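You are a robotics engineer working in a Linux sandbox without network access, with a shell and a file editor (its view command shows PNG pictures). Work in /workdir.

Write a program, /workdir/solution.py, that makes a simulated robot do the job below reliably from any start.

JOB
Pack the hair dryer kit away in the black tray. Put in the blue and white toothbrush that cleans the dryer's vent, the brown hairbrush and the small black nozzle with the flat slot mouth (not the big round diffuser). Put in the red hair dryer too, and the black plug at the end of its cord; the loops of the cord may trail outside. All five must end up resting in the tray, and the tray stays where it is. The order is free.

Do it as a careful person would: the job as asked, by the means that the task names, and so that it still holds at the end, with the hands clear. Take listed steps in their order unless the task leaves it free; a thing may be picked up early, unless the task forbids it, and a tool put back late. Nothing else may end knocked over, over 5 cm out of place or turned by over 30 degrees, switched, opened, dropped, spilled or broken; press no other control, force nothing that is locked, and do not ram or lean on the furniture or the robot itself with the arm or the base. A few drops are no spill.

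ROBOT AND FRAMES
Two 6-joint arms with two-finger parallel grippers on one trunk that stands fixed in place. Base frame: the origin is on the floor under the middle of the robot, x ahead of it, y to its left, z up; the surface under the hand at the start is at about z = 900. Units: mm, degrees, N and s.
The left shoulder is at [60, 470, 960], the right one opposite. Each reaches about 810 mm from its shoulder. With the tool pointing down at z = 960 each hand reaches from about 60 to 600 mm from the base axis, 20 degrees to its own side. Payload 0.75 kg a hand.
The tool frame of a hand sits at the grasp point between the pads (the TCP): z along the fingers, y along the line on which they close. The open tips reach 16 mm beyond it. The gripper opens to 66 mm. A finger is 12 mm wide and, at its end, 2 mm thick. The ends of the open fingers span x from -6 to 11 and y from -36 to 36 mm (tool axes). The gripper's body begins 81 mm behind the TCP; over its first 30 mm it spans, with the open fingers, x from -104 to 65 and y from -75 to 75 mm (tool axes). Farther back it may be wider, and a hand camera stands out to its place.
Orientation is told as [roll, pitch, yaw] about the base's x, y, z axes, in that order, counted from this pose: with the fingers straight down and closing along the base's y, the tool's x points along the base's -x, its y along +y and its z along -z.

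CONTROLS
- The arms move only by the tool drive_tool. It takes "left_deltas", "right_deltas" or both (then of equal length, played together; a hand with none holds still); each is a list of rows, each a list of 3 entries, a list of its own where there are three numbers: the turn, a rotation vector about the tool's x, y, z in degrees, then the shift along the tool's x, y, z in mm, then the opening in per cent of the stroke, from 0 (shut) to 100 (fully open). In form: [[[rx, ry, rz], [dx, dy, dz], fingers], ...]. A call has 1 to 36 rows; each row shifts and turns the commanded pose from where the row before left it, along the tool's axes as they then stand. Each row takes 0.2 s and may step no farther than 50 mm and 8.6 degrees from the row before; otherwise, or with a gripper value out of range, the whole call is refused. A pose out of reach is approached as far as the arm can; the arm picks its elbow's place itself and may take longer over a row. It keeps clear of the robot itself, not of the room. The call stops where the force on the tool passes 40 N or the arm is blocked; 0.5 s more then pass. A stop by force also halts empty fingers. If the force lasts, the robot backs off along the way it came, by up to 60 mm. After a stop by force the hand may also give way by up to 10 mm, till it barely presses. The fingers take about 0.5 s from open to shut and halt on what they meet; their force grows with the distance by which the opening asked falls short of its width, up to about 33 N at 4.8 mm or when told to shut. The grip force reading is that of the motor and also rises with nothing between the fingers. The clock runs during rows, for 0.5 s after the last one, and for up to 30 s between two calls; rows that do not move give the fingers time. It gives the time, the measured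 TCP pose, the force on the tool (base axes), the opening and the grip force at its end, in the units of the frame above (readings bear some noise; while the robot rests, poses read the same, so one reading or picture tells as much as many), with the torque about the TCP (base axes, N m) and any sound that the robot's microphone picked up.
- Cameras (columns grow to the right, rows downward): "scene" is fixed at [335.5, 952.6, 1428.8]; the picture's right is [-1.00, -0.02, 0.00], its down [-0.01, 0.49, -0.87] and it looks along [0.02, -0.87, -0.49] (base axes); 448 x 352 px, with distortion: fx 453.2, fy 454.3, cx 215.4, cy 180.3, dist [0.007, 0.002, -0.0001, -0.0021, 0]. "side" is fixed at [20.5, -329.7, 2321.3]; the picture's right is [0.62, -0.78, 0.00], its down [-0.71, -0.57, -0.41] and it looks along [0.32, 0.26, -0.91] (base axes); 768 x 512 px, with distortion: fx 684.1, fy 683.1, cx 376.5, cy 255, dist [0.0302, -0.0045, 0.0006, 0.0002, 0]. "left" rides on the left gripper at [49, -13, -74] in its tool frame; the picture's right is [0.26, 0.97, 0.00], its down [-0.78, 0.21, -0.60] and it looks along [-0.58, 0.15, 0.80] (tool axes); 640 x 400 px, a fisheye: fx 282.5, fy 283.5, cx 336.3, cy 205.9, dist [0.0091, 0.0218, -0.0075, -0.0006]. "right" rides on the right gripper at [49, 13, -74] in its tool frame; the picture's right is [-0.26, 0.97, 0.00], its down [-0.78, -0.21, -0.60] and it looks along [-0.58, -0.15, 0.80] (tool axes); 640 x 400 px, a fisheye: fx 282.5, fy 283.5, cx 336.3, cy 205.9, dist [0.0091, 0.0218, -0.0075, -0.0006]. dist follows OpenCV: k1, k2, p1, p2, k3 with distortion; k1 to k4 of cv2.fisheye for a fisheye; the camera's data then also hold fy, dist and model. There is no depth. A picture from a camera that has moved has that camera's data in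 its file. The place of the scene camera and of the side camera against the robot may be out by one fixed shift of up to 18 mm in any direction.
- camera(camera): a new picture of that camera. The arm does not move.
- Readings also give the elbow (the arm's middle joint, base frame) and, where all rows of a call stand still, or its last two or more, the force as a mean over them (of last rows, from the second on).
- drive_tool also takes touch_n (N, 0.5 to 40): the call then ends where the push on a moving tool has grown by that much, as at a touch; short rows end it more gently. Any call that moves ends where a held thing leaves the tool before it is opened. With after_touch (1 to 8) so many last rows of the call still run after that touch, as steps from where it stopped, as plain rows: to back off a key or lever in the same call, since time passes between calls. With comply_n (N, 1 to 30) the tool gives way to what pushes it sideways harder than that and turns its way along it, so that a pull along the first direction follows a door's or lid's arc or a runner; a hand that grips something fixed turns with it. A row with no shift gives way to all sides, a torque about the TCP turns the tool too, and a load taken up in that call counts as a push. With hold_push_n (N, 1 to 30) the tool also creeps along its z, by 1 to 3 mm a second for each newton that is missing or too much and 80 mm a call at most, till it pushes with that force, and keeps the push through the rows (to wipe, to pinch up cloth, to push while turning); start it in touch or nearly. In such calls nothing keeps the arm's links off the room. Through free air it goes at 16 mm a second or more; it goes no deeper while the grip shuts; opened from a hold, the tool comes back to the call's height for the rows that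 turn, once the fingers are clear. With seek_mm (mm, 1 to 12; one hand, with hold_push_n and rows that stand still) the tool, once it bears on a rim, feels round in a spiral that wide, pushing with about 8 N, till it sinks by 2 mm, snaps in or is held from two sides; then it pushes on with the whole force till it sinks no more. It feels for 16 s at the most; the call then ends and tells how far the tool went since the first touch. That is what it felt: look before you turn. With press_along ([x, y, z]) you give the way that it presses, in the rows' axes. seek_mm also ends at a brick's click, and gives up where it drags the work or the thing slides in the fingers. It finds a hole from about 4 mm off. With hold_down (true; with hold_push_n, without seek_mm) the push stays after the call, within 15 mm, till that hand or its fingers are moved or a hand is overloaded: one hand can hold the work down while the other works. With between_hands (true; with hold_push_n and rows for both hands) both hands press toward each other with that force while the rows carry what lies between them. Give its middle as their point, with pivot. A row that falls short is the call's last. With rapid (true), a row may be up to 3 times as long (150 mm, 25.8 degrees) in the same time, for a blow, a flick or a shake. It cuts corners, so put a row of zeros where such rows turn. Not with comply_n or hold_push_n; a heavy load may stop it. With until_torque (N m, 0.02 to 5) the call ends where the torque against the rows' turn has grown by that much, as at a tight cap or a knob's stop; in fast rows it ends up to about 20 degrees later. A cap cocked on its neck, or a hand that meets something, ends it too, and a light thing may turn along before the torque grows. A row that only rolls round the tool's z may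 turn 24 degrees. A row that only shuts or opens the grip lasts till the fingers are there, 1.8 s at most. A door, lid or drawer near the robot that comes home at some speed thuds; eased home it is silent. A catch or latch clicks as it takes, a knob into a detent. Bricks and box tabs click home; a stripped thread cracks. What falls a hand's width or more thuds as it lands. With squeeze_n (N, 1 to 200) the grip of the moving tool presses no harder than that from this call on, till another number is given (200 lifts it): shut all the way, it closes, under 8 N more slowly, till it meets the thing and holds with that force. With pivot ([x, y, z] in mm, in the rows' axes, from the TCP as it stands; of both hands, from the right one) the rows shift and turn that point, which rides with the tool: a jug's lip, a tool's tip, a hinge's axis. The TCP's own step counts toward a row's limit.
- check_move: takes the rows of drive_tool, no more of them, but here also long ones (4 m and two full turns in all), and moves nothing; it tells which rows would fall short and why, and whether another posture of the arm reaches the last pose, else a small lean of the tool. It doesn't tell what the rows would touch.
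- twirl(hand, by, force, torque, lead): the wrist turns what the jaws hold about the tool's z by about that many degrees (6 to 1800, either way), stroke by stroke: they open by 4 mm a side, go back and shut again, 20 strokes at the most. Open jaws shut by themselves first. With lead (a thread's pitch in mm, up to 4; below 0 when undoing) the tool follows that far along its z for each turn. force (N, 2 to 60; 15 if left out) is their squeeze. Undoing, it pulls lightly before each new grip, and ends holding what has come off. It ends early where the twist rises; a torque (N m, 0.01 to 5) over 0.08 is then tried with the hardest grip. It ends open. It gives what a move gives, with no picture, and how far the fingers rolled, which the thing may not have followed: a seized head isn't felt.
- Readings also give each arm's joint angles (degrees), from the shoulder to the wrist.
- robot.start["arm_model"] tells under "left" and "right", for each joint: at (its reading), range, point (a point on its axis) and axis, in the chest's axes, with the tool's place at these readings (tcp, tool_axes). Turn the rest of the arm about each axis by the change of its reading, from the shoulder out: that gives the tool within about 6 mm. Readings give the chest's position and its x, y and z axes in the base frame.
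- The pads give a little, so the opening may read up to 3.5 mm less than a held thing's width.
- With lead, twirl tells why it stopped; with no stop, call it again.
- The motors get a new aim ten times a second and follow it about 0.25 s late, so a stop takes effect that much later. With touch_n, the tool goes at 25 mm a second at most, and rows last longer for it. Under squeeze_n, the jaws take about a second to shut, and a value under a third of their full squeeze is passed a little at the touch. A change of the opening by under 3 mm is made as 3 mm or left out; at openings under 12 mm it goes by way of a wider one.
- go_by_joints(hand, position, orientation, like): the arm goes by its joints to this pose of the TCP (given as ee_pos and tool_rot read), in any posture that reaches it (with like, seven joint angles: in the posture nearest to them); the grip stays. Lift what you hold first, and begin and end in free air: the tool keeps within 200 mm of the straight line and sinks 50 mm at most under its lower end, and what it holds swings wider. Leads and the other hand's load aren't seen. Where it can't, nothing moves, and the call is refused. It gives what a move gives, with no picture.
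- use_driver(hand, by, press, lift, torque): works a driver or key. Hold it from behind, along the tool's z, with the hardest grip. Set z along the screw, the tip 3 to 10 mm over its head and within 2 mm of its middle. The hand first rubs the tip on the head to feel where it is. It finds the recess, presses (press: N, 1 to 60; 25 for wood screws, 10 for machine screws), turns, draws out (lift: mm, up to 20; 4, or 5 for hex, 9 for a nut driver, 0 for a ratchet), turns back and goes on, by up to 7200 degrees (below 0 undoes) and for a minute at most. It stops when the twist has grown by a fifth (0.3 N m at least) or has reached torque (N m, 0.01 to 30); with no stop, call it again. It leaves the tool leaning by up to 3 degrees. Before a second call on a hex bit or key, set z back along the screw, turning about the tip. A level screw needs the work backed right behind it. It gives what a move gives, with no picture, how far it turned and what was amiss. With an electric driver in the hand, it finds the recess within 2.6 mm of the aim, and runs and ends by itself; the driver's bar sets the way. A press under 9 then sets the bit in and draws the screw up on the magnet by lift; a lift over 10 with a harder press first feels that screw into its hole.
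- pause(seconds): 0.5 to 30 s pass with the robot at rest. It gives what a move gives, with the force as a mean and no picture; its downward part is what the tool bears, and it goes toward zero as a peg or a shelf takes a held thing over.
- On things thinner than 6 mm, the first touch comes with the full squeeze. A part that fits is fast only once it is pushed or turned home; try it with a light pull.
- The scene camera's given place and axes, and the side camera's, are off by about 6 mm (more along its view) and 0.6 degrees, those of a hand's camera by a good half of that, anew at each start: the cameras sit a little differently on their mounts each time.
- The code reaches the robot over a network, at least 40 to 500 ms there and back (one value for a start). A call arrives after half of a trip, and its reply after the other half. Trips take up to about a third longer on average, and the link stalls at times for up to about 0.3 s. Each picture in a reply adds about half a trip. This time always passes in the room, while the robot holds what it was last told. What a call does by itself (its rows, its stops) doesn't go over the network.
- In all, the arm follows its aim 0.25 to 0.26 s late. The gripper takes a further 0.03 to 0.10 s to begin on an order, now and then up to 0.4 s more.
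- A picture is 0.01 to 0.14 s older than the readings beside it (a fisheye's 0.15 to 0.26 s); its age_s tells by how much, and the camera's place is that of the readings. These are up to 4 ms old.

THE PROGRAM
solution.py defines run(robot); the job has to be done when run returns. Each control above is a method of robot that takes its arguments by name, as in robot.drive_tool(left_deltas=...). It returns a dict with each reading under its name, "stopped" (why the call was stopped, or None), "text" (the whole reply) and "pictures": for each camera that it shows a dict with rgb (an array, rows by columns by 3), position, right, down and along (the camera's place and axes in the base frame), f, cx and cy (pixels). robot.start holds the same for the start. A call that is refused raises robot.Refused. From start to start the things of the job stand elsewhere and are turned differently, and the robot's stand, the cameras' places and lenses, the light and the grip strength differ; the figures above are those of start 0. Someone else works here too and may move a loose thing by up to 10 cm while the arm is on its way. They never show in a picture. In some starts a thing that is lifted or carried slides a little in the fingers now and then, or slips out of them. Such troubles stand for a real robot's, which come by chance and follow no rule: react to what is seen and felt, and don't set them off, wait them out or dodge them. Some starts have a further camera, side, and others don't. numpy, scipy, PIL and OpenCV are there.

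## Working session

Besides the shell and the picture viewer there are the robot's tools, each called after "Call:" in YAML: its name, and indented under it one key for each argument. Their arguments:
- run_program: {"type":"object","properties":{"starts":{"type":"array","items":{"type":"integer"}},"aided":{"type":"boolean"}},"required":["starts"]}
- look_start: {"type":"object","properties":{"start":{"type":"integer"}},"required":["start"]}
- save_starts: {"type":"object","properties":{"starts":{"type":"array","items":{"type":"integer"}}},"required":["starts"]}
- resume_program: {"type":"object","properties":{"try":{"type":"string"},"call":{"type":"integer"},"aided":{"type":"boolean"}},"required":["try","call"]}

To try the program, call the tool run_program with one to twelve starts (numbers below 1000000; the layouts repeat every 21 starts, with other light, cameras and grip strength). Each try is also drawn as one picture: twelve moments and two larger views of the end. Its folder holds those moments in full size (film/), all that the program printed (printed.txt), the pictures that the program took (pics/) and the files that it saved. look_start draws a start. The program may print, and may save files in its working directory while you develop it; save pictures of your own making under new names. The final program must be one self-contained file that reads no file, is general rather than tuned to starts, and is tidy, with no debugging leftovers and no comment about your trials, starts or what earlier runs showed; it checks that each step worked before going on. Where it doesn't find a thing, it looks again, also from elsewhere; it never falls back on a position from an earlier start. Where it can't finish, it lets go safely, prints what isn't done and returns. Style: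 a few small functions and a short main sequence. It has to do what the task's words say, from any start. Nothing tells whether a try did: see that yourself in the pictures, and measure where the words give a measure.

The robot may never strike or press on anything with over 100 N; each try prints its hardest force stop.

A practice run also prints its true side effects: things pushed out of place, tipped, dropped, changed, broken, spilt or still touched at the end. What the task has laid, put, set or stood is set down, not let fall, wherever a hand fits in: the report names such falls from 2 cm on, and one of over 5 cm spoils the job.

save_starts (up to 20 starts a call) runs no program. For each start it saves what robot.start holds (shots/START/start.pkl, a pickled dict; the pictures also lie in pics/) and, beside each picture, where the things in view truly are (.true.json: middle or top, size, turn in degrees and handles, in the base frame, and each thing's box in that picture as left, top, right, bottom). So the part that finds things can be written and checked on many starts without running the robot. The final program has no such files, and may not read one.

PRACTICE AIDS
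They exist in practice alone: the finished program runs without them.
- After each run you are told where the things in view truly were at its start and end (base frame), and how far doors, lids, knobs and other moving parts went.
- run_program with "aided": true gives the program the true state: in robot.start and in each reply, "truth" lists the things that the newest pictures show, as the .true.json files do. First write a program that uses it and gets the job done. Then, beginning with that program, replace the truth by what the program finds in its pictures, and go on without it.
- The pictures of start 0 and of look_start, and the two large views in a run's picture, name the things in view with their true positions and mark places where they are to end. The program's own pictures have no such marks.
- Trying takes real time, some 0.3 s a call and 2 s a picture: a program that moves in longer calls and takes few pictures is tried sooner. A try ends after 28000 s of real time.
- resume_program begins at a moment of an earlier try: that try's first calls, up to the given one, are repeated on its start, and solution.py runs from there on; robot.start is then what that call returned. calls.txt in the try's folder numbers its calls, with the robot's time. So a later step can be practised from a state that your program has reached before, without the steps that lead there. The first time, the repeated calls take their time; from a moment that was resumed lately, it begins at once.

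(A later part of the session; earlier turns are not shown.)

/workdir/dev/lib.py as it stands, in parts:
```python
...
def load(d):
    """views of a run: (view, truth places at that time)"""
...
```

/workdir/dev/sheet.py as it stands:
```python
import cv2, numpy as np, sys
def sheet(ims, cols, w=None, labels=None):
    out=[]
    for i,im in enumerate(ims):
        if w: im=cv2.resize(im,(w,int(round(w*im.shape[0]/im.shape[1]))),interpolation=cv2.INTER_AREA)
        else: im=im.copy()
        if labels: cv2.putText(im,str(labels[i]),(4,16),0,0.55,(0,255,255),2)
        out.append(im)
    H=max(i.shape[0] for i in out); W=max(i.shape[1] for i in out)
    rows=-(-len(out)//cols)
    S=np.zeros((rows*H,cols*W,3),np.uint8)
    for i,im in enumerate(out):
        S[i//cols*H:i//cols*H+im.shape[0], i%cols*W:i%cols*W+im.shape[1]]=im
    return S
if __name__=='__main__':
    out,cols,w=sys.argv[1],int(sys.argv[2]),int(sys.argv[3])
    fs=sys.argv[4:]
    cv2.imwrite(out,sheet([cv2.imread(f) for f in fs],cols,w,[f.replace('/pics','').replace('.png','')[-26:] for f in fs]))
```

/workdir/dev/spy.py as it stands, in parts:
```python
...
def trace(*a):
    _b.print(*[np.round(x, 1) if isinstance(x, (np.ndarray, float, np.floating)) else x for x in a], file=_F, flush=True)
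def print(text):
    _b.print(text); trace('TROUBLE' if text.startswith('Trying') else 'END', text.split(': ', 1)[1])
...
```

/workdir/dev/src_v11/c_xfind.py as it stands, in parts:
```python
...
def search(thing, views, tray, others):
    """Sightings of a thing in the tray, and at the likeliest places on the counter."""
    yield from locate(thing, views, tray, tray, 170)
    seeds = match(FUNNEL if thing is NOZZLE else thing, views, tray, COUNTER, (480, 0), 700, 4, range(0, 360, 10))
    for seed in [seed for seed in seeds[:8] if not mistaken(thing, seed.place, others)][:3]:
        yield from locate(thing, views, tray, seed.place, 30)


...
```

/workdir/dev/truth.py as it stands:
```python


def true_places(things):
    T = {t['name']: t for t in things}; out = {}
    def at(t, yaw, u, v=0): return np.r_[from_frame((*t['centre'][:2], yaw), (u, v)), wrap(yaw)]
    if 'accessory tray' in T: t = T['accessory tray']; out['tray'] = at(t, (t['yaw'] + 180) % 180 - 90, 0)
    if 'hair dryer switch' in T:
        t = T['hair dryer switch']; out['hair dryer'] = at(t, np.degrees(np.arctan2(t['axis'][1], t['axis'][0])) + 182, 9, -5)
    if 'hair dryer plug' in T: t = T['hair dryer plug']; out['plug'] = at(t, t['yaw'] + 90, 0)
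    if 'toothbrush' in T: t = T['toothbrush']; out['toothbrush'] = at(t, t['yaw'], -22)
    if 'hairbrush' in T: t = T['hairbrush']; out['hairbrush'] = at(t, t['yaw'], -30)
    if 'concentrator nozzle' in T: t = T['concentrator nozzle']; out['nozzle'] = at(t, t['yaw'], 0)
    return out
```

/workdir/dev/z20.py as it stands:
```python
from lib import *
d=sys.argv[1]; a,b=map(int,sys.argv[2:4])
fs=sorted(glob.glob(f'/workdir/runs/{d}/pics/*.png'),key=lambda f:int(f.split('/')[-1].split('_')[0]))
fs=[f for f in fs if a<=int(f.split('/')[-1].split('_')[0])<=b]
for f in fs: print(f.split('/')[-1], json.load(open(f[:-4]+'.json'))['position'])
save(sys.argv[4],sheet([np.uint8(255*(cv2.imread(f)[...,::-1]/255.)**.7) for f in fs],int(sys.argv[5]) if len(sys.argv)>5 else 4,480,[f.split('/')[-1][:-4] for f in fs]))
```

View /workdir/v/a.png

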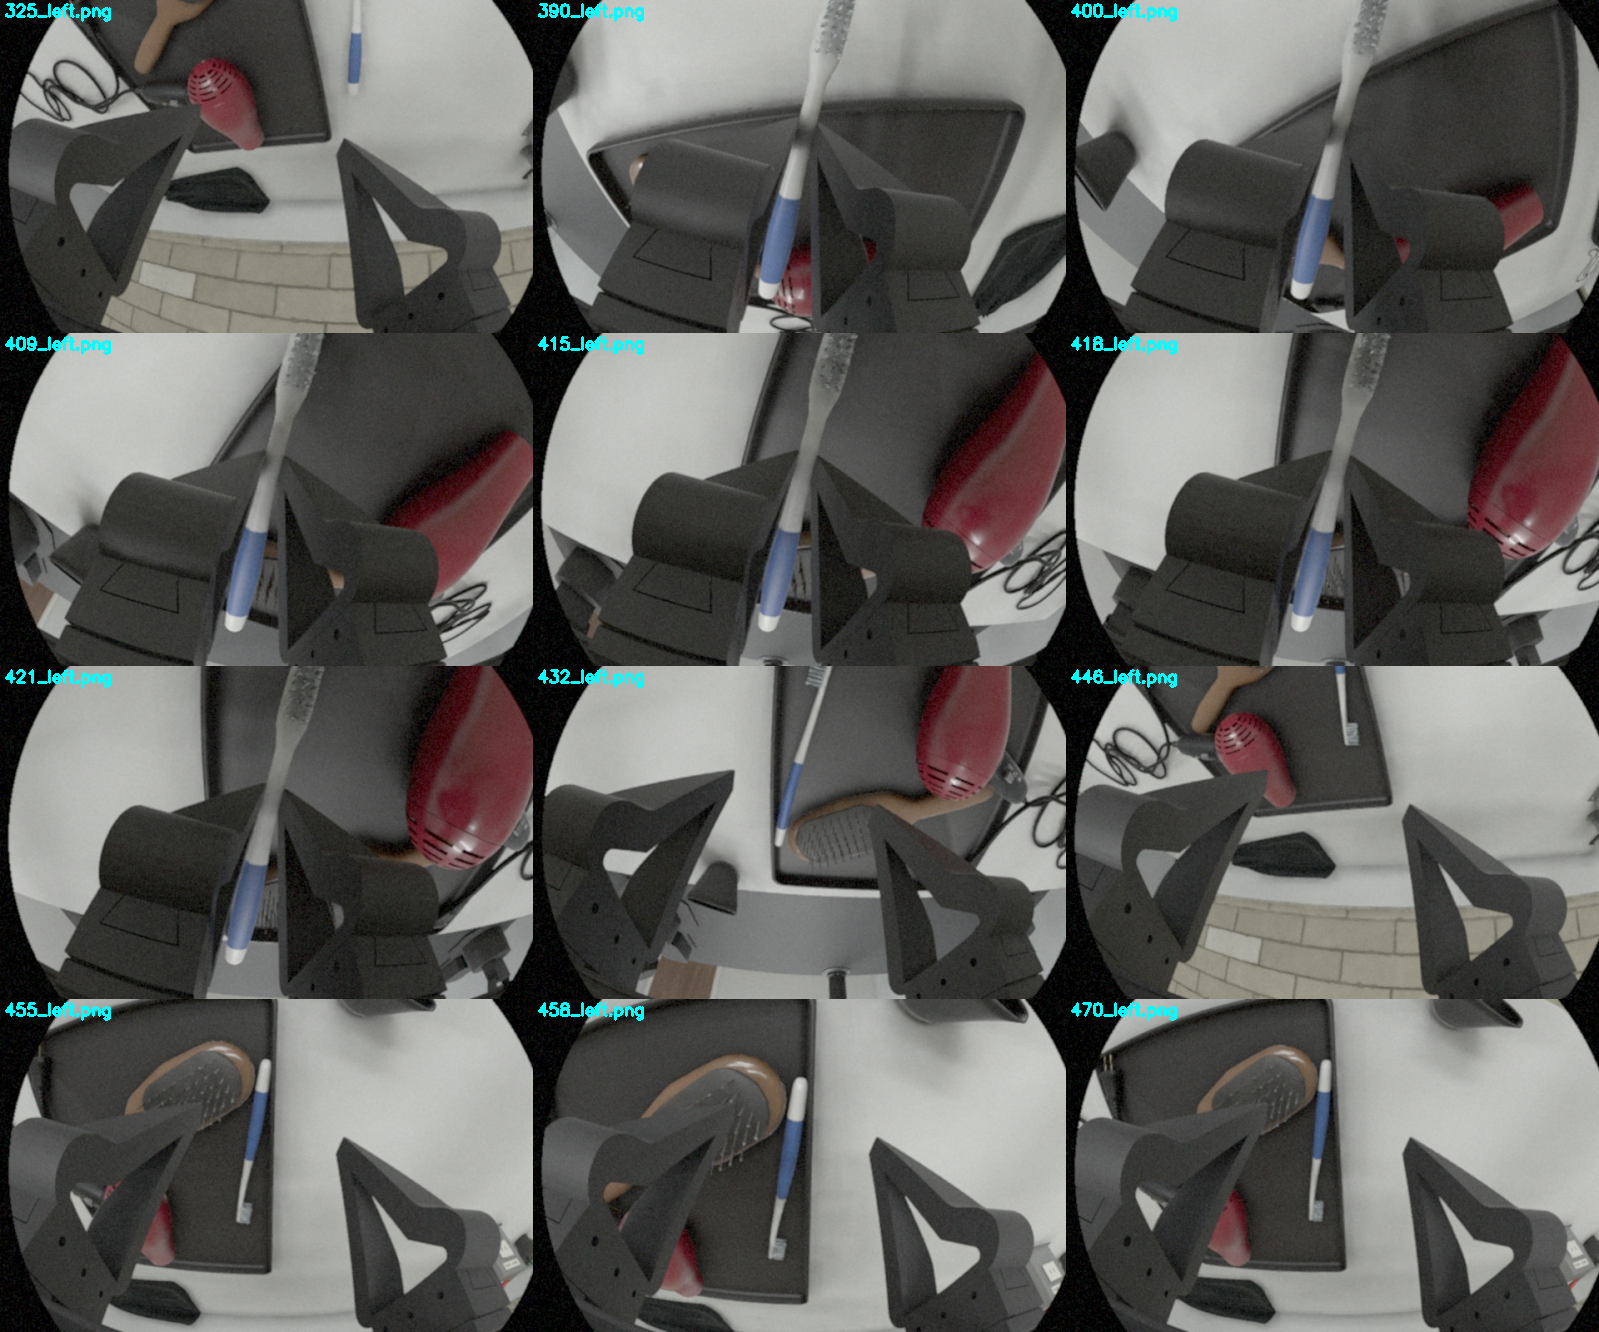

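```bash
cd /workdir/dev; grep -n "def save" -A3 lib.py; python z20.py 035_start364 188 249 /workdir/v/a.png >/dev/null; rm -f a.png; ls -la ../v/a.png
```

```text
10:def save(fn,rgb): cv2.imwrite(fn,np.ascontiguousarray(rgb[...,::-1]))
11-class Fake:
12-    def __init__(s,start): s.start=start
13-def shot(s):
-rw-r--r-- 1 agent agent 2747915 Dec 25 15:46 ../v/a.png
```

View /workdir/v/a.png

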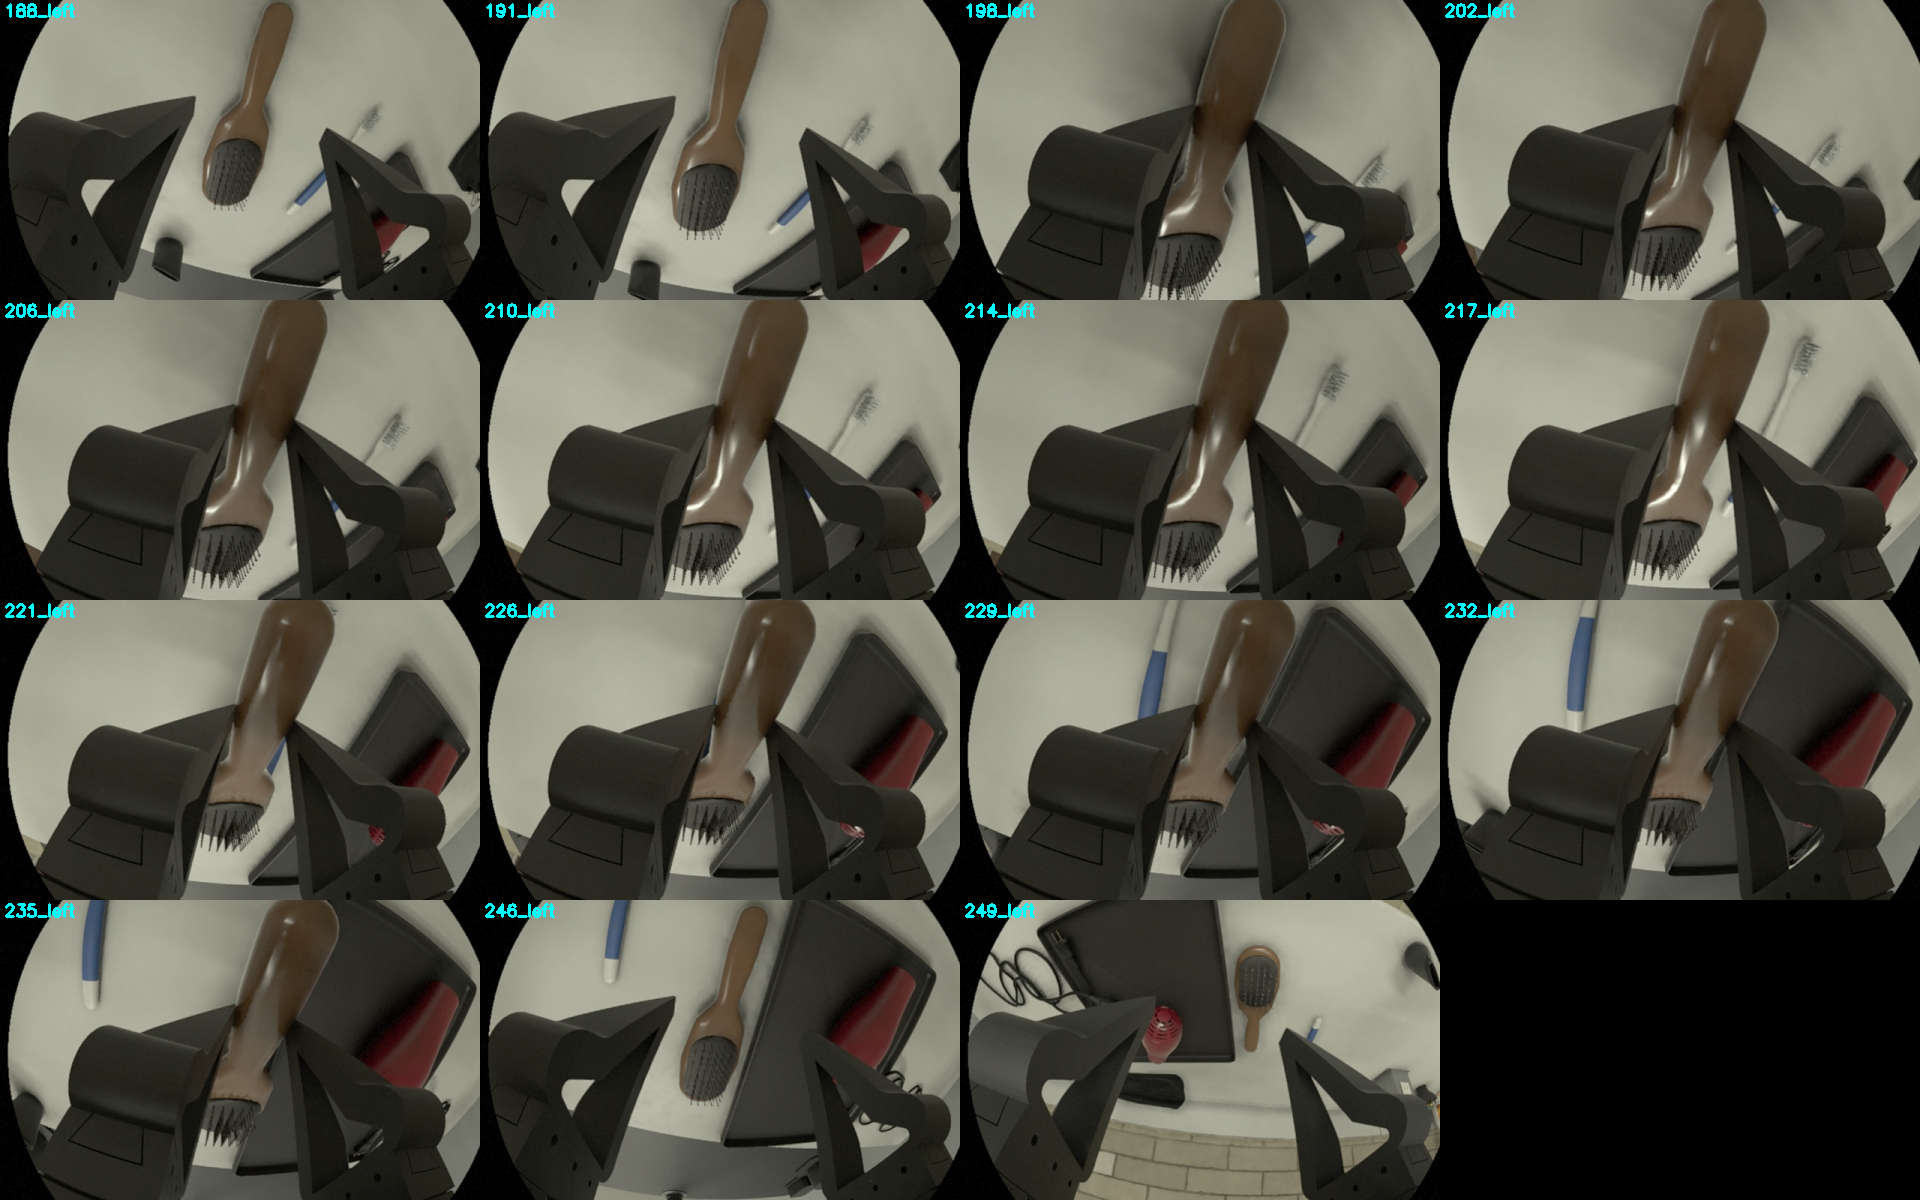

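```bash
cd /workdir/dev; cat lib.py; ls ../runs | tr '\n' ' '; grep -ln "swing" *.py | tr '\n' ' '; cat ../src/e_*.py | sed -n 1,5p; ls ../src
```

```text
import sys,glob,json,pickle,time; sys.path.insert(0,'/workdir/dev')
for _f in sorted(glob.glob('/workdir/src/[a-f]_*.py'))+['/workdir/dev/truth.py']: exec(compile(open(_f).read(),_f,'exec'))
from sheet import sheet
_vi=View.__init__
def _vi2(self,arm,picture): _vi(self,arm,picture); self.picture=picture
View.__init__=_vi2
def trace(*a): pass
def truth(t): return ''
np.set_printoptions(linewidth=200,suppress=True,precision=1)
def save(fn,rgb): cv2.imwrite(fn,np.ascontiguousarray(rgb[...,::-1]))
class Fake:
    def __init__(s,start): s.start=start
def shot(s):
    d=pickle.load(open(f'/workdir/shots/{s}/start.pkl','rb')); th=[]
    for f in glob.glob(f'/workdir/shots/{s}/pics/*.true.json'): th+=json.load(open(f))['things']
    P=true_places(th)
    if 'hair dryer' not in P or 'plug' not in P:
        c=np.array([t for t in th if t['name']=='hair dryer'][0]['centre'][:2]); P['hair dryer']=np.r_[c+[22.5,21.4],-57.5]; P['plug']=np.r_[c+[-227,296],180]
    return d,P
def load(d):
    """views of a run: (view, truth places at that time)"""
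    L=pickle.load(open(f'/workdir/runs/{d}/log.pkl','rb')); st=L[0][-1]; arms={n:Arm(Fake(st),n) for n in('left','right')}
    s=int(d.split('start')[1]); P=dict(shot(s%21)[1]); out=[]
    for e in L[1:]:
        r=e[-1]
        if 'left_ee_pos' in r:
            for a in arms.values(): a.read(r)
        if 'truth' in r and r.get('pictures'): P.update(true_places(r['truth']))
        for c,p in r.get('pictures',{}).items():
            if c in arms: out.append((View(arms[c],p),dict(P)))
    return arms,out
ERR=np.array([1.,.6,.6,3,3,3,.35,.35,.35])
def dif(p,q,th): 
    d=np.r_[to_frame(q,p[:2]),wrap(p[2]-q[2])]
    if th is NOZZLE: d[2]=wrap(2*d[2])/2
    return d
def draw(v,th,place,surface,im=None,col=(0,255,0)):
    im=v.picture['rgb'].copy() if im is None else im
    for c,pts in th.parts:
        u=v.pixels(from_frame(place,pts)+[0,0,surface]); cv2.polylines(im,[np.int32(cv2.convexHull(np.float32(u))*16)],True,col if c else (255,255,0),1,cv2.LINE_AA,4)
    return im
def replay(d):
    """views of a full run with the calibration of the first survey"""
    arms,out=load(d); S=pickle.load(open(f'/workdir/runs/{d}/state.pkl','rb'))
    for name,err,eye in S[::-1][:max(len(S)-20,1)]: arms[name].errors,arms[name].eye=err,eye
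    return arms,out
def probe(*a): pass
003_start0 004_start0 004_start2 004_start5 004_start6 005_start0 006_start8 007_start0 007_start5 007_start8 008_start0 008_start2 008_start8 009_start0 009_start2 009_start5 009_start8 010_start105 010_start108 010_start109 010_start113 010_start114 010_start116 010_start121 010_start123 011_start2 011_start6 012_start46 012_start50 012_start51 012_start53 013_start63 013_start66 013_start67 013_start71 013_start72 013_start74 014_start104 014_start86 014_start88 014_start92 014_start94 014_start96 015_start126 015_start127 015_start131 015_start132 015_start133 015_start139 015_start140 015_start141 015_start142 015_start143 015_start144 015_start145 016_start149 016_start150 016_start151 016_start153 016_start155 016_start156 016_start157 016_start158 016_start159 016_start164 016_start166 016_start167 017_start159 018_start167 019_start167 020_start159 020_start168 020_start169 020_start171 020_start172 020_start174 020_start176 020_start178 020_start179 020_start180 020_start183 020_start188 021_start169 021_start174 021_start188 022_start191 022_start194 022_start196 022_start198 022_start199 022_start202 022_start203 022_start205 022_start206 022_start207 022_start208 022_start210 023_start211 023_start212 024_start213 024_start214 024_start215 024_start216 024_start217 024_start218 024_start219 024_start220 024_start221 024_start222 024_start223 024_start224 025_start235 025_start236 025_start240 025_start241 025_start243 025_start244 025_start246 025_start248 025_start256 025_start257 025_start262 025_start265 026_start273 026_start274 026_start275 026_start277 026_start280 026_start281 026_start284 026_start287 026_start289 026_start291 026_start292 026_start293 027_start294 027_start295 027_start296 027_start297 027_start298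 027_start299 027_start300 027_start301 027_start302 027_start303 027_start304 027_start305 028_start306 028_start307 028_start308 028_start309 028_start310 028_start311 028_start312 028_start313 028_start314 028_start319 028_start338 028_start359 029_start310 030_start310 031_start310 032_start310 033_start310 034_start310 035_start362 035_start363 035_start364 035_start365 035_start366 035_start367 035_start368 035_start369 035_start370 035_start371 035_start372 035_start373 old_final.py solution_028.py spy.py w1.py w2.py w4.py w5.py w7.py 

# ---------------------------------------------------------------- handling

def above(arm, pose):
a_shapes.py
b_arm.py
c_vision.py
c_xfind.py
d_plan.py
e_handle.py
f_job.py
```

```bash
cd /workdir/dev; python z20.py 035_start364 318 365 /workdir/v/a.png; cat spy.py; cat truth.py
```

```text
318_left.png [202.2, 9.9, 1156.3]
321_left.png [325.2, 100.8, 1150.3]
325_left.png [370.9, 101.1, 1145.6]
328_left.png [355.3, 86.4, 1136.8]
331_left.png [315.3, 9.9, 1168.7]
335_left.png [335.0, 92.9, 1055.0]
338_left.png [368.6, 89.5, 1014.0]
345_left.png [407.9, 92.5, 956.1]
349_left.png [408.0, 92.5, 991.3]
352_left.png [399.7, 60.1, 998.0]
356_left.png [388.4, 25.8, 1002.7]
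365_left.png [345.9, -10.6, 1059.5]


import pickle as _pickle, builtins as _b
_STATE, _LOG, _TRUE = [], [], {}
np.set_printoptions(suppress=True, linewidth=200)
_F = open('trace.txt', 'w')
def trace(*a):
    _b.print(*[np.round(x, 1) if isinstance(x, (np.ndarray, float, np.floating)) else x for x in a], file=_F, flush=True)
def print(text):
    _b.print(text); trace('TROUBLE' if text.startswith('Trying') else 'END', text.split(': ', 1)[1])
def truth(thing):
    return 'TRUE ' + str(np.round(_TRUE.get(thing.name if thing else 'tray', 0)))
def _wrap(owner, name):
    def deco(f):
        old = owner[name] if isinstance(owner, dict) else getattr(owner, name)
        new = lambda *a, **k: f(old, *a, **k)
        owner.__setitem__(name, new) if isinstance(owner, dict) else setattr(owner, name, new)
    return deco
_G = globals()
@_wrap(_G, 'look')
def _(old, arm):
    v = old(arm); _STATE.append((arm.name, arm.errors, arm.eye))
    if len(_STATE) > 20: trace('   look', len(_STATE) - 1, 'call', len(_LOG) - 1, arm.name, arm.pose)
    return v
@_wrap(Scene, 'note')
def _(old, self, thing, sightings):
    sightings = list(sightings); old(self, thing, sightings)
    trace('   note', thing.name, np.round(self.where.get(thing, 0)), truth(thing), '|', *[f'{s.score:.2f} {np.round(s.place)}' for s in ranked(sightings)[:3]])
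_FITS = []
@_wrap(_G, 'fit_tray')
def _(old, views, *a):
    r = old(views, *a); _FITS.append(r)
    if len(views) > 10: trace('survey', r[1], r[0], truth(None), *[x for arm in {v.arm: 0 for v in views} for x in (arm.errors, arm.eye)])
    return r
@_wrap(Scene, 'follow_tray')
def _(old, self, views):
    try: old(self, views)
    finally: n, t = max(_FITS[-3:], key=first); trace('   tray', t, n, truth(None))
@_wrap(_G, 'aim')
def _(old, scene, plan):
    trace('PLAN', plan.thing.name, plan.arm.name, plan.cost, 'grasp', plan.grasp, *(('goal', plan.goal, to_frame(scene.tray, plan.goal)) if isinstance(plan, Plan) else ('aside', plan.aside)))
    return old(scene, plan)
@_wrap(_G, 'take')
def _(old, arm, thing, pose):
    try: old(arm, thing, pose)
    finally: trace('   take', arm.pose - pose); trace('   width', arm.width)
@_wrap(_G, 'bring')
def _(old, plan, relief):
    c = route(plan, plan.arm.pose, relief)[1]; trace('   height', c[0][2] - plan.arm.pose[2], len(c)); old(plan, relief)
@_wrap(_G, 'carry')
def _(old, arm, thing, pose, step):
    try: old(arm, thing, pose, step)
    finally: trace('   bring', pose[:3], arm.pose - pose, arm.width)
@_wrap(_G, 'swing')
def _(old, thing, lean, before, now):
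    angle = old(thing, lean, before, now); t = [t for t in _LOG[-1][-1].get('truth', []) if t['name'] == thing.name]
    trace('   swing', thing.name, angle, 'lean', lean, 'view', len(_STATE) - 1, *(('true', t[0]['tilt'], 'z', t[0]['centre'][2], 'tcp', now.arm.pose[2]) if t else ()))
    return angle
class _Spy:
    def __init__(s, robot):
        s._r = robot; s.start = robot.start; s.Refused = robot.Refused; _LOG.append(('start', {}, robot.start))
    def __getattr__(s, name):
        def call(**kw):
            rep = getattr(s._r, name)(**kw); _LOG.append((name, kw, rep))
            if rep.get('pictures') and 'truth' in rep: _TRUE.update(true_places(rep['truth']))
            return rep
        return call
_run = run
def run(robot):
    try: _run(_Spy(robot))
    except Exception:
        import traceback; trace(traceback.format_exc()); raise
    finally: _pickle.dump(_LOG, open('log.pkl', 'wb')); _pickle.dump(_STATE, open('state.pkl', 'wb'))


def true_places(things):
    T = {t['name']: t for t in things}; out = {}
    def at(t, yaw, u, v=0): return np.r_[from_frame((*t['centre'][:2], yaw), (u, v)), wrap(yaw)]
    if 'accessory tray' in T: t = T['accessory tray']; out['tray'] = at(t, (t['yaw'] + 180) % 180 - 90, 0)
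    if 'hair dryer switch' in T:
        t = T['hair dryer switch']; out['hair dryer'] = at(t, np.degrees(np.arctan2(t['axis'][1], t['axis'][0])) + 182, 9, -5)
    if 'hair dryer plug' in T: t = T['hair dryer plug']; out['plug'] = at(t, t['yaw'] + 90, 0)
    if 'toothbrush' in T: t = T['toothbrush']; out['toothbrush'] = at(t, t['yaw'], -22)
    if 'hairbrush' in T: t = T['hairbrush']; out['hairbrush'] = at(t, t['yaw'], -30)
    if 'concentrator nozzle' in T: t = T['concentrator nozzle']; out['nozzle'] = at(t, t['yaw'], 0)
    return out
```

View /workdir/v/a.png

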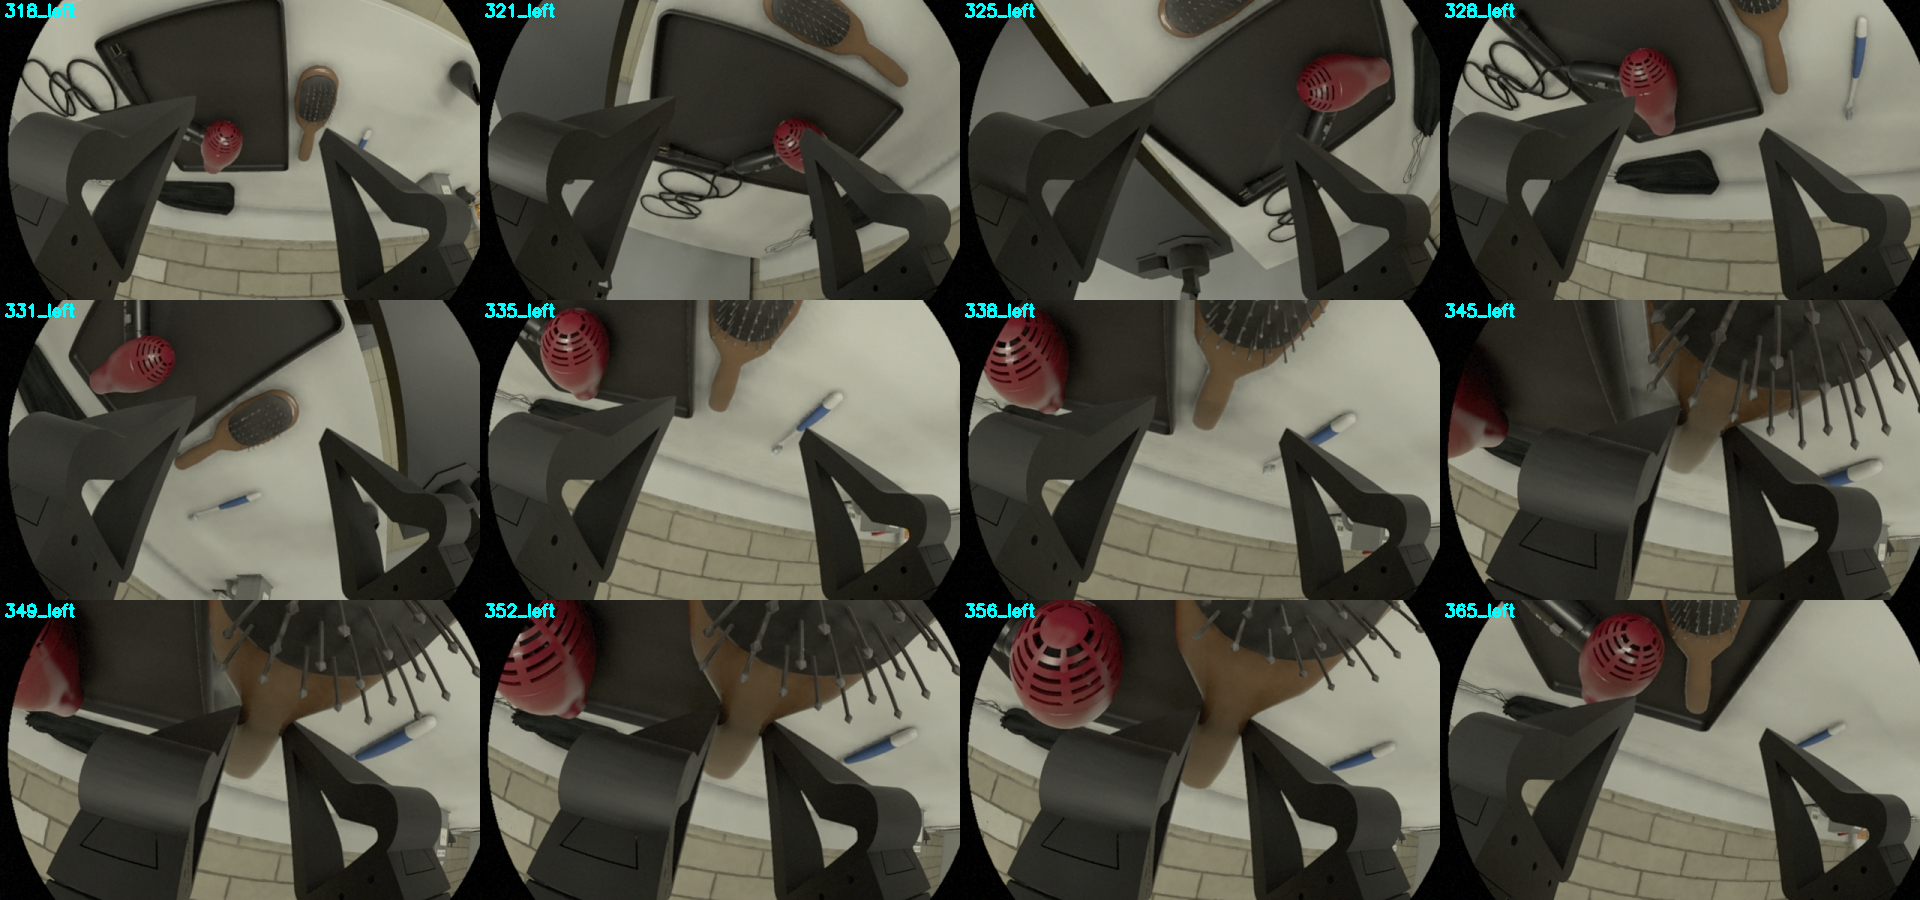

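```bash
cd /workdir/runs; for d in 02[2-6]_*; do [ -f $d/trace.txt ] || continue; python - $d <<'E'
import sys,re
d=sys.argv[1]; cur=None; out=[]
for l in open(d+'/trace.txt'):
    w=l.split()
    if l.startswith('PLAN'): cur=[l.strip()[5:80],[]]; out.append(cur)
    elif w and w[0]=='swing' and 'true' in w: cur[1].append(f"{w[2]}/{float(w[w.index('true')+1]):.0f}")
    elif l.startswith('TROUBLE') and cur and cur[1]: cur[1].append('SLIP' if 'left the tool' in l or 'slipped' in l else 'T')
for h,s in out:
    if s and any(x=='SLIP' or (x!='T' and abs(int(x.split('/')[1]))>=5) for x in s): print(d[4:], re.sub(r'\s+',' ',h)[:62],' '.join(s))
E
done; grep -l swing 02[2-6]_*/trace.txt | wc -l
```

```text
start194 toothbrush left 3.5 grasp [ 0. 15.7 0. 10. 0. ] goal [427.1 12 0/4 0/5 0/4 0/4 -2/4 -2/4 0/4 2/4 0/4 0/4 0/4 0/4 0/4 -2/4 0/4 0/4 0/4 0/4 0/3
start196 hairbrush left 21.3 grasp [-15. 18. 180. 0. 0.] goal [473.1 12 0/3 -2/3 -2/3 0/3 0/3 0/3 0/3 0/3 -2/3 -2/3 -2/3 -2/3 -2/3 -2/3 -4/3 -4/3 -4/3 -4/3 -4/3 -6/3 -6/4 -6/4 -6/4 -6/4 -6/3 -6/4 -10/7 -8/6 -8/7 -8/6 -8/7
start196 toothbrush left 1.1 grasp [ 0. 14. 180. 0. 0.] goal [343.7 23. 0/2 0/2 SLIP
start196 toothbrush left 1.1 grasp [ 0. 14. 180. 0. 0.] goal [343.6 23. 0/4 0/4 0/5 SLIP
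start196 toothbrush left 3.4 grasp [ 20. 14.5 180. -5. 0. ] goal [343.5 0/19 0/19 0/18 0/19 0/19 0/19 0/19 0/19 0/19 0/19 0/19 0/19 0/18 0/19 0/19
start199 hairbrush left 26.7 grasp [ 8. 22.5 180. 5. -8. ] goal [513.1  0/3 0/3 0/3 0/4 0/3 0/4 0/4 0/4 0/4 0/4 2/4 0/4 0/4 -2/4 -2/4 0/4 2/5 2/4 2/4 2/5 2/5 -2/4 -2/5
start202 hairbrush left 14.5 grasp [ 0. 22.1 0. 15. -4. ] goal [534. 14 0/3 0/3 0/3 0/4 0/3 0/4 0/3 0/3 6/6 6/5 6/6 6/6 6/6 6/6
start203 toothbrush left 3.1 grasp [-25. 14. 0. 0. 0.] goal [458.7 117. 0/10 0/10 0/10 0/10 0/10 2/10
start205 hairbrush left 7.0 grasp [ 8. 20.3 180. 15. 0. ] goal [410.4 - 0/1 0/2 -2/1 -2/1 0/1 -2/2 -2/1 -2/1 -2/2 0/2 -2/2 -2/2 -2/2 0/2 0/2 0/2 0/2 0/2 0/2 0/2 0/2 0/2 0/2 0/2 0/3 0/3 -2/3 16/3 2/2 2/3 -2/5 0/5
start205 toothbrush left 7.3 grasp [-25. 14.9 180. 5. 0. ] goal [470.7  0/9 0/9 0/9 0/9 0/8 4/8 2/9 2/8 2/9 2/8 2/9 2/8 2/8 0/9 0/8 -2/7 0/8 0/8 0/7 0/7 -6/7 -4/8 0/8
start207 hairbrush left 12.1 grasp [ 0. 18.5 0. -5. 0. ] goal [493.7 22 0/2 SLIP
start207 hairbrush left 11.2 grasp [ 0. 21.5 0. 10. -4. ] goal [464.1 2 0/3 0/3 0/3 0/3 0/3 0/3 0/3 0/3 0/3 0/3 0/3 0/3 0/3 0/3 0/3 0/3 0/3 0/3 2/3 2/3 6/6
start207 toothbrush left 7.8 grasp [ 0. 16.8 180. 20. 0. ] goal [334.7  0/7 0/6 0/7 0/6 0/7 0/6 0/7 0/6 0/7 0/6 0/6 0/6 0/7 0/6 0/7 0/6 0/6 28/6 0/6 0/6 0/6 0/7
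start208 toothbrush left 9.7 grasp [ 40. 16.3 180. 15. 0. ] goal [522.2 26/20 26/19 20/19 24/19 16/19 16/20
start210 toothbrush left 6.7 grasp [ 0. 14.5 0. -5. 0. ] goal [410.8 11 -2/6 0/5 -2/5 -2/5 0/5 0/5 0/5 0/5 0/5 2/5 2/5 4/5 4/5 4/6 4/5 4/6 2/5 4/5 2/5 4/6 2/5
start211 hairbrush left 11.8 grasp [ 0. 18. 180. 0. 0.] goal [492.2 174 0/3 -2/2 0/3 0/2 0/3 0/2 0/3 0/3 0/3 0/2 0/3 0/2 0/3 0/3 0/3 0/3 0/3 0/3 0/2 0/3 0/3 0/3 0/2 0/3 0/2 0/3 0/2 0/3 0/3 -2/2 0/2 0/3 0/3 0/3 0/2 0/3 -2/2 -2/3 0/3 0/3 -2/3 -2/3 -4/3 -6/5 -6/5 0/5 0/5 0/5 0/5 0/5
start211 toothbrush left 8.1 grasp [ 0. 14.9 0. 5. 0. ] goal [382. 144. 0/5 0/5 0/5 0/5 0/5 0/5 2/5 2/5
start212 toothbrush left 24.2 grasp [-25. 16.8 0. 20. 0. ] goal [475.5  0/8 0/8 0/8 0/8 0/8
start236 hairbrush left 15.6 grasp [ 0. 22.5 0. 5. -8. ] goal [523.8 16 8/8 8/9 10/9 10/10 10/10 10/10 12/10 12/11 12/11 12/11 16/14 16/15 16/15 16/15 16/15 16/16 16/16 18/16 18/16 18/16 18/16 18/17 18/17 18/17 18/17 20/17
start241 toothbrush left 14.9 grasp [ 0. 17.4 180. 35. 0. ] goal [400.9 0/5 0/5 0/5 0/5 0/5 0/5 0/5 0/5 0/5 0/5 0/4 0/5 0/5 0/5 0/5 0/5 0/5 0/5
start243 toothbrush left 27.4 grasp [ 0. 14. 180. 0. 0.] goal [407.5 18 0/4 0/4 0/4 0/4 0/4 0/4 0/4 0/4 0/4 0/5 0/4 0/4 0/3 0/5 0/4 0/4 0/4 0/4 0/4 0/4 0/4 0/4 0/4 0/4 0/4 0/4 0/4 0/4 0/4 0/4 0/4 0/4 0/3 0/3 0/3 0/3 0/3 0/3 0/3 0/3
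start246 hairbrush left 8.8 grasp [-15. 22.6 0. 20. -4. ] goal [534.8 2 0/4 0/4 4/5 4/5 6/5 6/6 6/6 6/6 6/6 6/6 6/6 6/6
start246 toothbrush left 14.6 grasp [ 0. 15.7 180. 10. 0. ] goal [405.4 0/7 0/7 0/7 0/7 0/7 0/7 0/7 0/7 2/7 2/7 2/7 2/7 2/6 2/7 2/7 2/7 2/7 2/7 2/7 2/6 0/7 0/7 0/7
start248 toothbrush left 19.2 grasp [ 0. 17.4 180. 30. 0. ] goal [611.3 0/5 0/5 0/5 0/5 0/5 0/5 0/5
start256 toothbrush left 6.3 grasp [ 0. 14.9 0. 5. 0. ] goal [475.1 157 0/5 0/5 0/5 0/5 -2/5 0/5 2/5 0/5
start257 toothbrush left 12.4 grasp [ 0. 15.7 0. 10. 0. ] goal [388.1 8 0/4 0/4 0/5 0/4 0/4 2/4 2/3 2/4 0/4 0/5 0/3 0/4 0/4 0/4 0/4 0/4
start273 hairbrush left 7.1 grasp [ 8. 22.1 0. -5. 8. ] goal [430.4 99. 0/2 0/2 0/2 0/2 0/2 0/2 0/2 0/3 2/2 2/3 2/3 2/3 2/3 2/3 2/3 2/3 2/4 2/4 2/4 2/4 2/4 4/5 4/5 4/5 4/5
start273 toothbrush left 5.8 grasp [-25. 14.9 0. 5. 0. ] goal [493.5 20 0/13 0/13 0/13 0/13 0/13 0/13
start284 hairbrush left 10.5 grasp [ 0. 18.9 180. 5. 0. ] goal [525.8 2 0/3 0/3 0/3 0/3 0/2 0/3 0/3 0/3 0/3 0/3 0/3 0/3 0/3 0/3 0/3 0/3 -2/3 -2/4 -2/3 -2/4 -2/4 -2/4 -2/4 -2/4 -2/4 -4/6
start287 toothbrush left 6.4 grasp [ 0. 14. 0. 0. 0.] goal [331.9 22.6  0/4 0/4 0/4 0/4 0/5 0/3 2/5 2/4 2/4 2/4 2/4 2/4 4/4 4/4 2/4 2/4 2/4 2/4 2/4
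start291 hairbrush left 13.4 grasp [ 8. 19.8 0. 0. -4. ] goal [493.3 22 0/3 0/4 0/3 SLIP
start291 hairbrush left 12.7 grasp [ 0. 19.8 0. 0. -4. ] goal [493.6 22 0/3 0/3 0/3 0/3 0/3 0/3 0/3 0/3 0/3 0/3 0/3 0/3 0/3 0/3 2/3 2/3 4/5 6/5
start292 toothbrush left 1.6 grasp [ 0. 14.9 0. 5. 0. ] goal [459.9 117 0/2 0/2 0/2 -2/2 0/2 0/3 -2/3 -2/3 -2/3 0/3 -2/3 -2/3 -2/3 0/3 0/3 0/3 0/3 0/3 0/3 0/3 0/3 0/3 8/4 8/5
start293 hairbrush left 21.6 grasp [-15. 18.9 0. 5. 0. ] goal [427.2 21 0/2 0/2 0/2 0/2 0/2 0/2 0/2 0/2 0/2 0/2 0/2 2/2 0/2 2/3 2/3 2/3 2/3 2/3 2/3 6/6 6/6 6/6
38
```

```bash
cd /workdir/runs; python - <<'E'
import glob,re,numpy as np,json
rows=[]
for f in sorted(glob.glob('02[2-6]_*/trace.txt')):
    cur=None
    for l in open(f):
        w=l.split()
        if l.startswith('PLAN'):
            cur=None
            if w[1]=='hairbrush' and 'goal' in l:
                g=[float(x) for x in re.search(r'grasp \[(.*?)\]',l).group(1).split()]; cur=[f[4:12],g,[],None,None,'']; rows.append(cur)
        elif cur and w and w[0]=='swing' and 'true' in w: cur[2].append(float(w[w.index('true')+1]))
        elif cur and w and w[0]=='take': cur[3]=[float(x) for x in re.search(r'\[(.*?)\]',l).group(1).split()]
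        elif cur and w and w[0]=='width': cur[4]=float(w[1])
        elif cur and l.startswith('TROUBLE') and 'left the tool' in l: cur[5]='SLIP'
for r in sorted([r for r in rows if r[2]],key=lambda r:r[1][1]+r[3][2]): print(r[0],r[1],'h %.1f'%(r[1][1]+r[3][2]),'w',r[4],'tilt',r[2][0],r[2][-1],len(r[2]),r[5])
j=json.load(open('035_start364/pics/198_left.json')); print(j)
E
```

```text
start281 [0.0, 18.0, 0.0, 0.0, 0.0] h 15.5 w 24.5 tilt 2.0 2.0 18 
start240 [0.0, 18.0, 0.0, 0.0, 0.0] h 16.7 w 24.6 tilt 3.0 4.0 19 
start206 [0.0, 18.0, 0.0, 0.0, 0.0] h 16.8 w 24.8 tilt 3.0 4.0 22 
start293 [-15.0, 18.9, 0.0, 5.0, 0.0] h 17.1 w 26.9 tilt 2.0 6.0 22 
start289 [0.0, 18.9, 0.0, 5.0, 0.0] h 17.2 w 24.8 tilt 3.0 3.0 12 
start248 [8.0, 18.0, 0.0, 0.0, 0.0] h 17.4 w 23.5 tilt 2.0 2.0 19 
start275 [0.0, 18.9, 0.0, 5.0, 0.0] h 17.5 w 24.2 tilt 3.0 3.0 14 
start284 [0.0, 18.9, 180.0, 5.0, 0.0] h 17.5 w 23.4 tilt 3.0 6.0 26 
start203 [0.0, 18.0, 0.0, 0.0, 0.0] h 17.6 w 24.6 tilt 0.0 3.0 18 
start210 [0.0, 18.0, 0.0, 0.0, 0.0] h 17.6 w 24.5 tilt 3.0 3.0 10 
start211 [0.0, 18.0, 180.0, 0.0, 0.0] h 17.7 w 23.0 tilt 3.0 5.0 50 
start212 [0.0, 18.0, 0.0, 0.0, 0.0] h 17.9 w 24.6 tilt 2.0 1.0 12 
start198 [0.0, 18.0, 0.0, 0.0, 0.0] h 18.5 w 24.3 tilt 2.0 2.0 18 
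start196 [-15.0, 18.0, 180.0, 0.0, 0.0] h 18.7 w 25.1 tilt 3.0 7.0 31 
start207 [0.0, 18.5, 0.0, -5.0, 0.0] h 18.7 w 24.4 tilt 2.0 2.0 1 SLIP
start262 [0.0, 20.6, 180.0, -10.0, 4.0] h 19.0 w 23.2 tilt 3.0 3.0 14 
start208 [0.0, 20.3, 180.0, 15.0, 0.0] h 19.1 w 23.8 tilt 3.0 2.0 22 
start292 [0.0, 20.3, 180.0, 15.0, 0.0] h 19.1 w 23.6 tilt 3.0 4.0 23 
start241 [0.0, 20.3, 180.0, -5.0, 4.0] h 19.2 w 22.9 tilt 4.0 4.0 14 
start291 [8.0, 19.8, 0.0, 0.0, -4.0] h 19.2 w 23.2 tilt 3.0 3.0 3 SLIP
start257 [-15.0, 20.3, 0.0, 15.0, 0.0] h 19.3 w 27.0 tilt 3.0 4.0 26 
start191 [8.0, 19.7, 180.0, 10.0, 0.0] h 19.6 w 23.8 tilt 3.0 3.0 32 
start291 [0.0, 19.8, 0.0, 0.0, -4.0] h 19.7 w 23.9 tilt 3.0 5.0 18 
start194 [0.0, 19.7, 0.0, 10.0, 0.0] h 19.9 w 25.1 tilt 3.0 3.0 24 
start277 [0.0, 20.3, 0.0, 15.0, 0.0] h 20.2 w 24.4 tilt 3.0 2.0 20 
start287 [0.0, 21.5, 0.0, 10.0, -4.0] h 20.4 w 24.2 tilt 2.0 4.0 20 
start256 [0.0, 21.1, 0.0, 25.0, 0.0] h 20.5 w 24.3 tilt 0.0 1.0 21 
start280 [-15.0, 19.8, 180.0, 0.0, 4.0] h 20.5 w 25.0 tilt 3.0 3.0 32 
start273 [8.0, 22.1, 0.0, -5.0, 8.0] h 20.6 w 24.1 tilt 2.0 5.0 25 
start205 [8.0, 20.3, 180.0, 15.0, 0.0] h 20.7 w 23.2 tilt 1.0 5.0 32 
start235 [-15.0, 20.8, 0.0, 20.0, 0.0] h 20.9 w 26.8 tilt 2.0 3.0 21 
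start243 [-15.0, 22.1, 0.0, 15.0, -4.0] h 21.0 w 26.6 tilt 3.0 3.0 15 
start207 [0.0, 21.5, 0.0, 10.0, -4.0] h 21.2 w 23.9 tilt 3.0 6.0 21 
start246 [-15.0, 22.6, 0.0, 20.0, -4.0] h 21.3 w 26.4 tilt 4.0 6.0 12 
start265 [-15.0, 21.5, 0.0, 10.0, -4.0] h 21.5 w 26.1 tilt 3.0 4.0 13 
start274 [8.0, 22.5, 0.0, 5.0, -8.0] h 21.5 w 23.4 tilt 3.0 4.0 12 
start202 [0.0, 22.1, 0.0, 15.0, -4.0] h 21.6 w 24.0 tilt 3.0 6.0 14 
start236 [0.0, 22.5, 0.0, 5.0, -8.0] h 21.7 w 24.6 tilt 8.0 17.0 26 
start244 [-15.0, 21.5, 0.0, 10.0, -4.0] h 21.8 w 26.3 tilt 3.0 3.0 15 
start199 [8.0, 22.5, 180.0, 5.0, -8.0] h 22.1 w 23.2 tilt 3.0 5.0 23 
{'position': [618.9, 433.6, 998.3], 'right': [0.5909, -0.793, 0.1485], 'down': [-0.7276, -0.4442, 0.5229], 'along': [-0.3486, -0.417, -0.8394], 'f': 282.5, 'cx': 336.3, 'cy': 205.9, 'fy': 283.5, 'dist': [0.0091, 0.0218, -0.0075, -0.0006], 'model': 'fisheye', 'age_s': 0.241}
```

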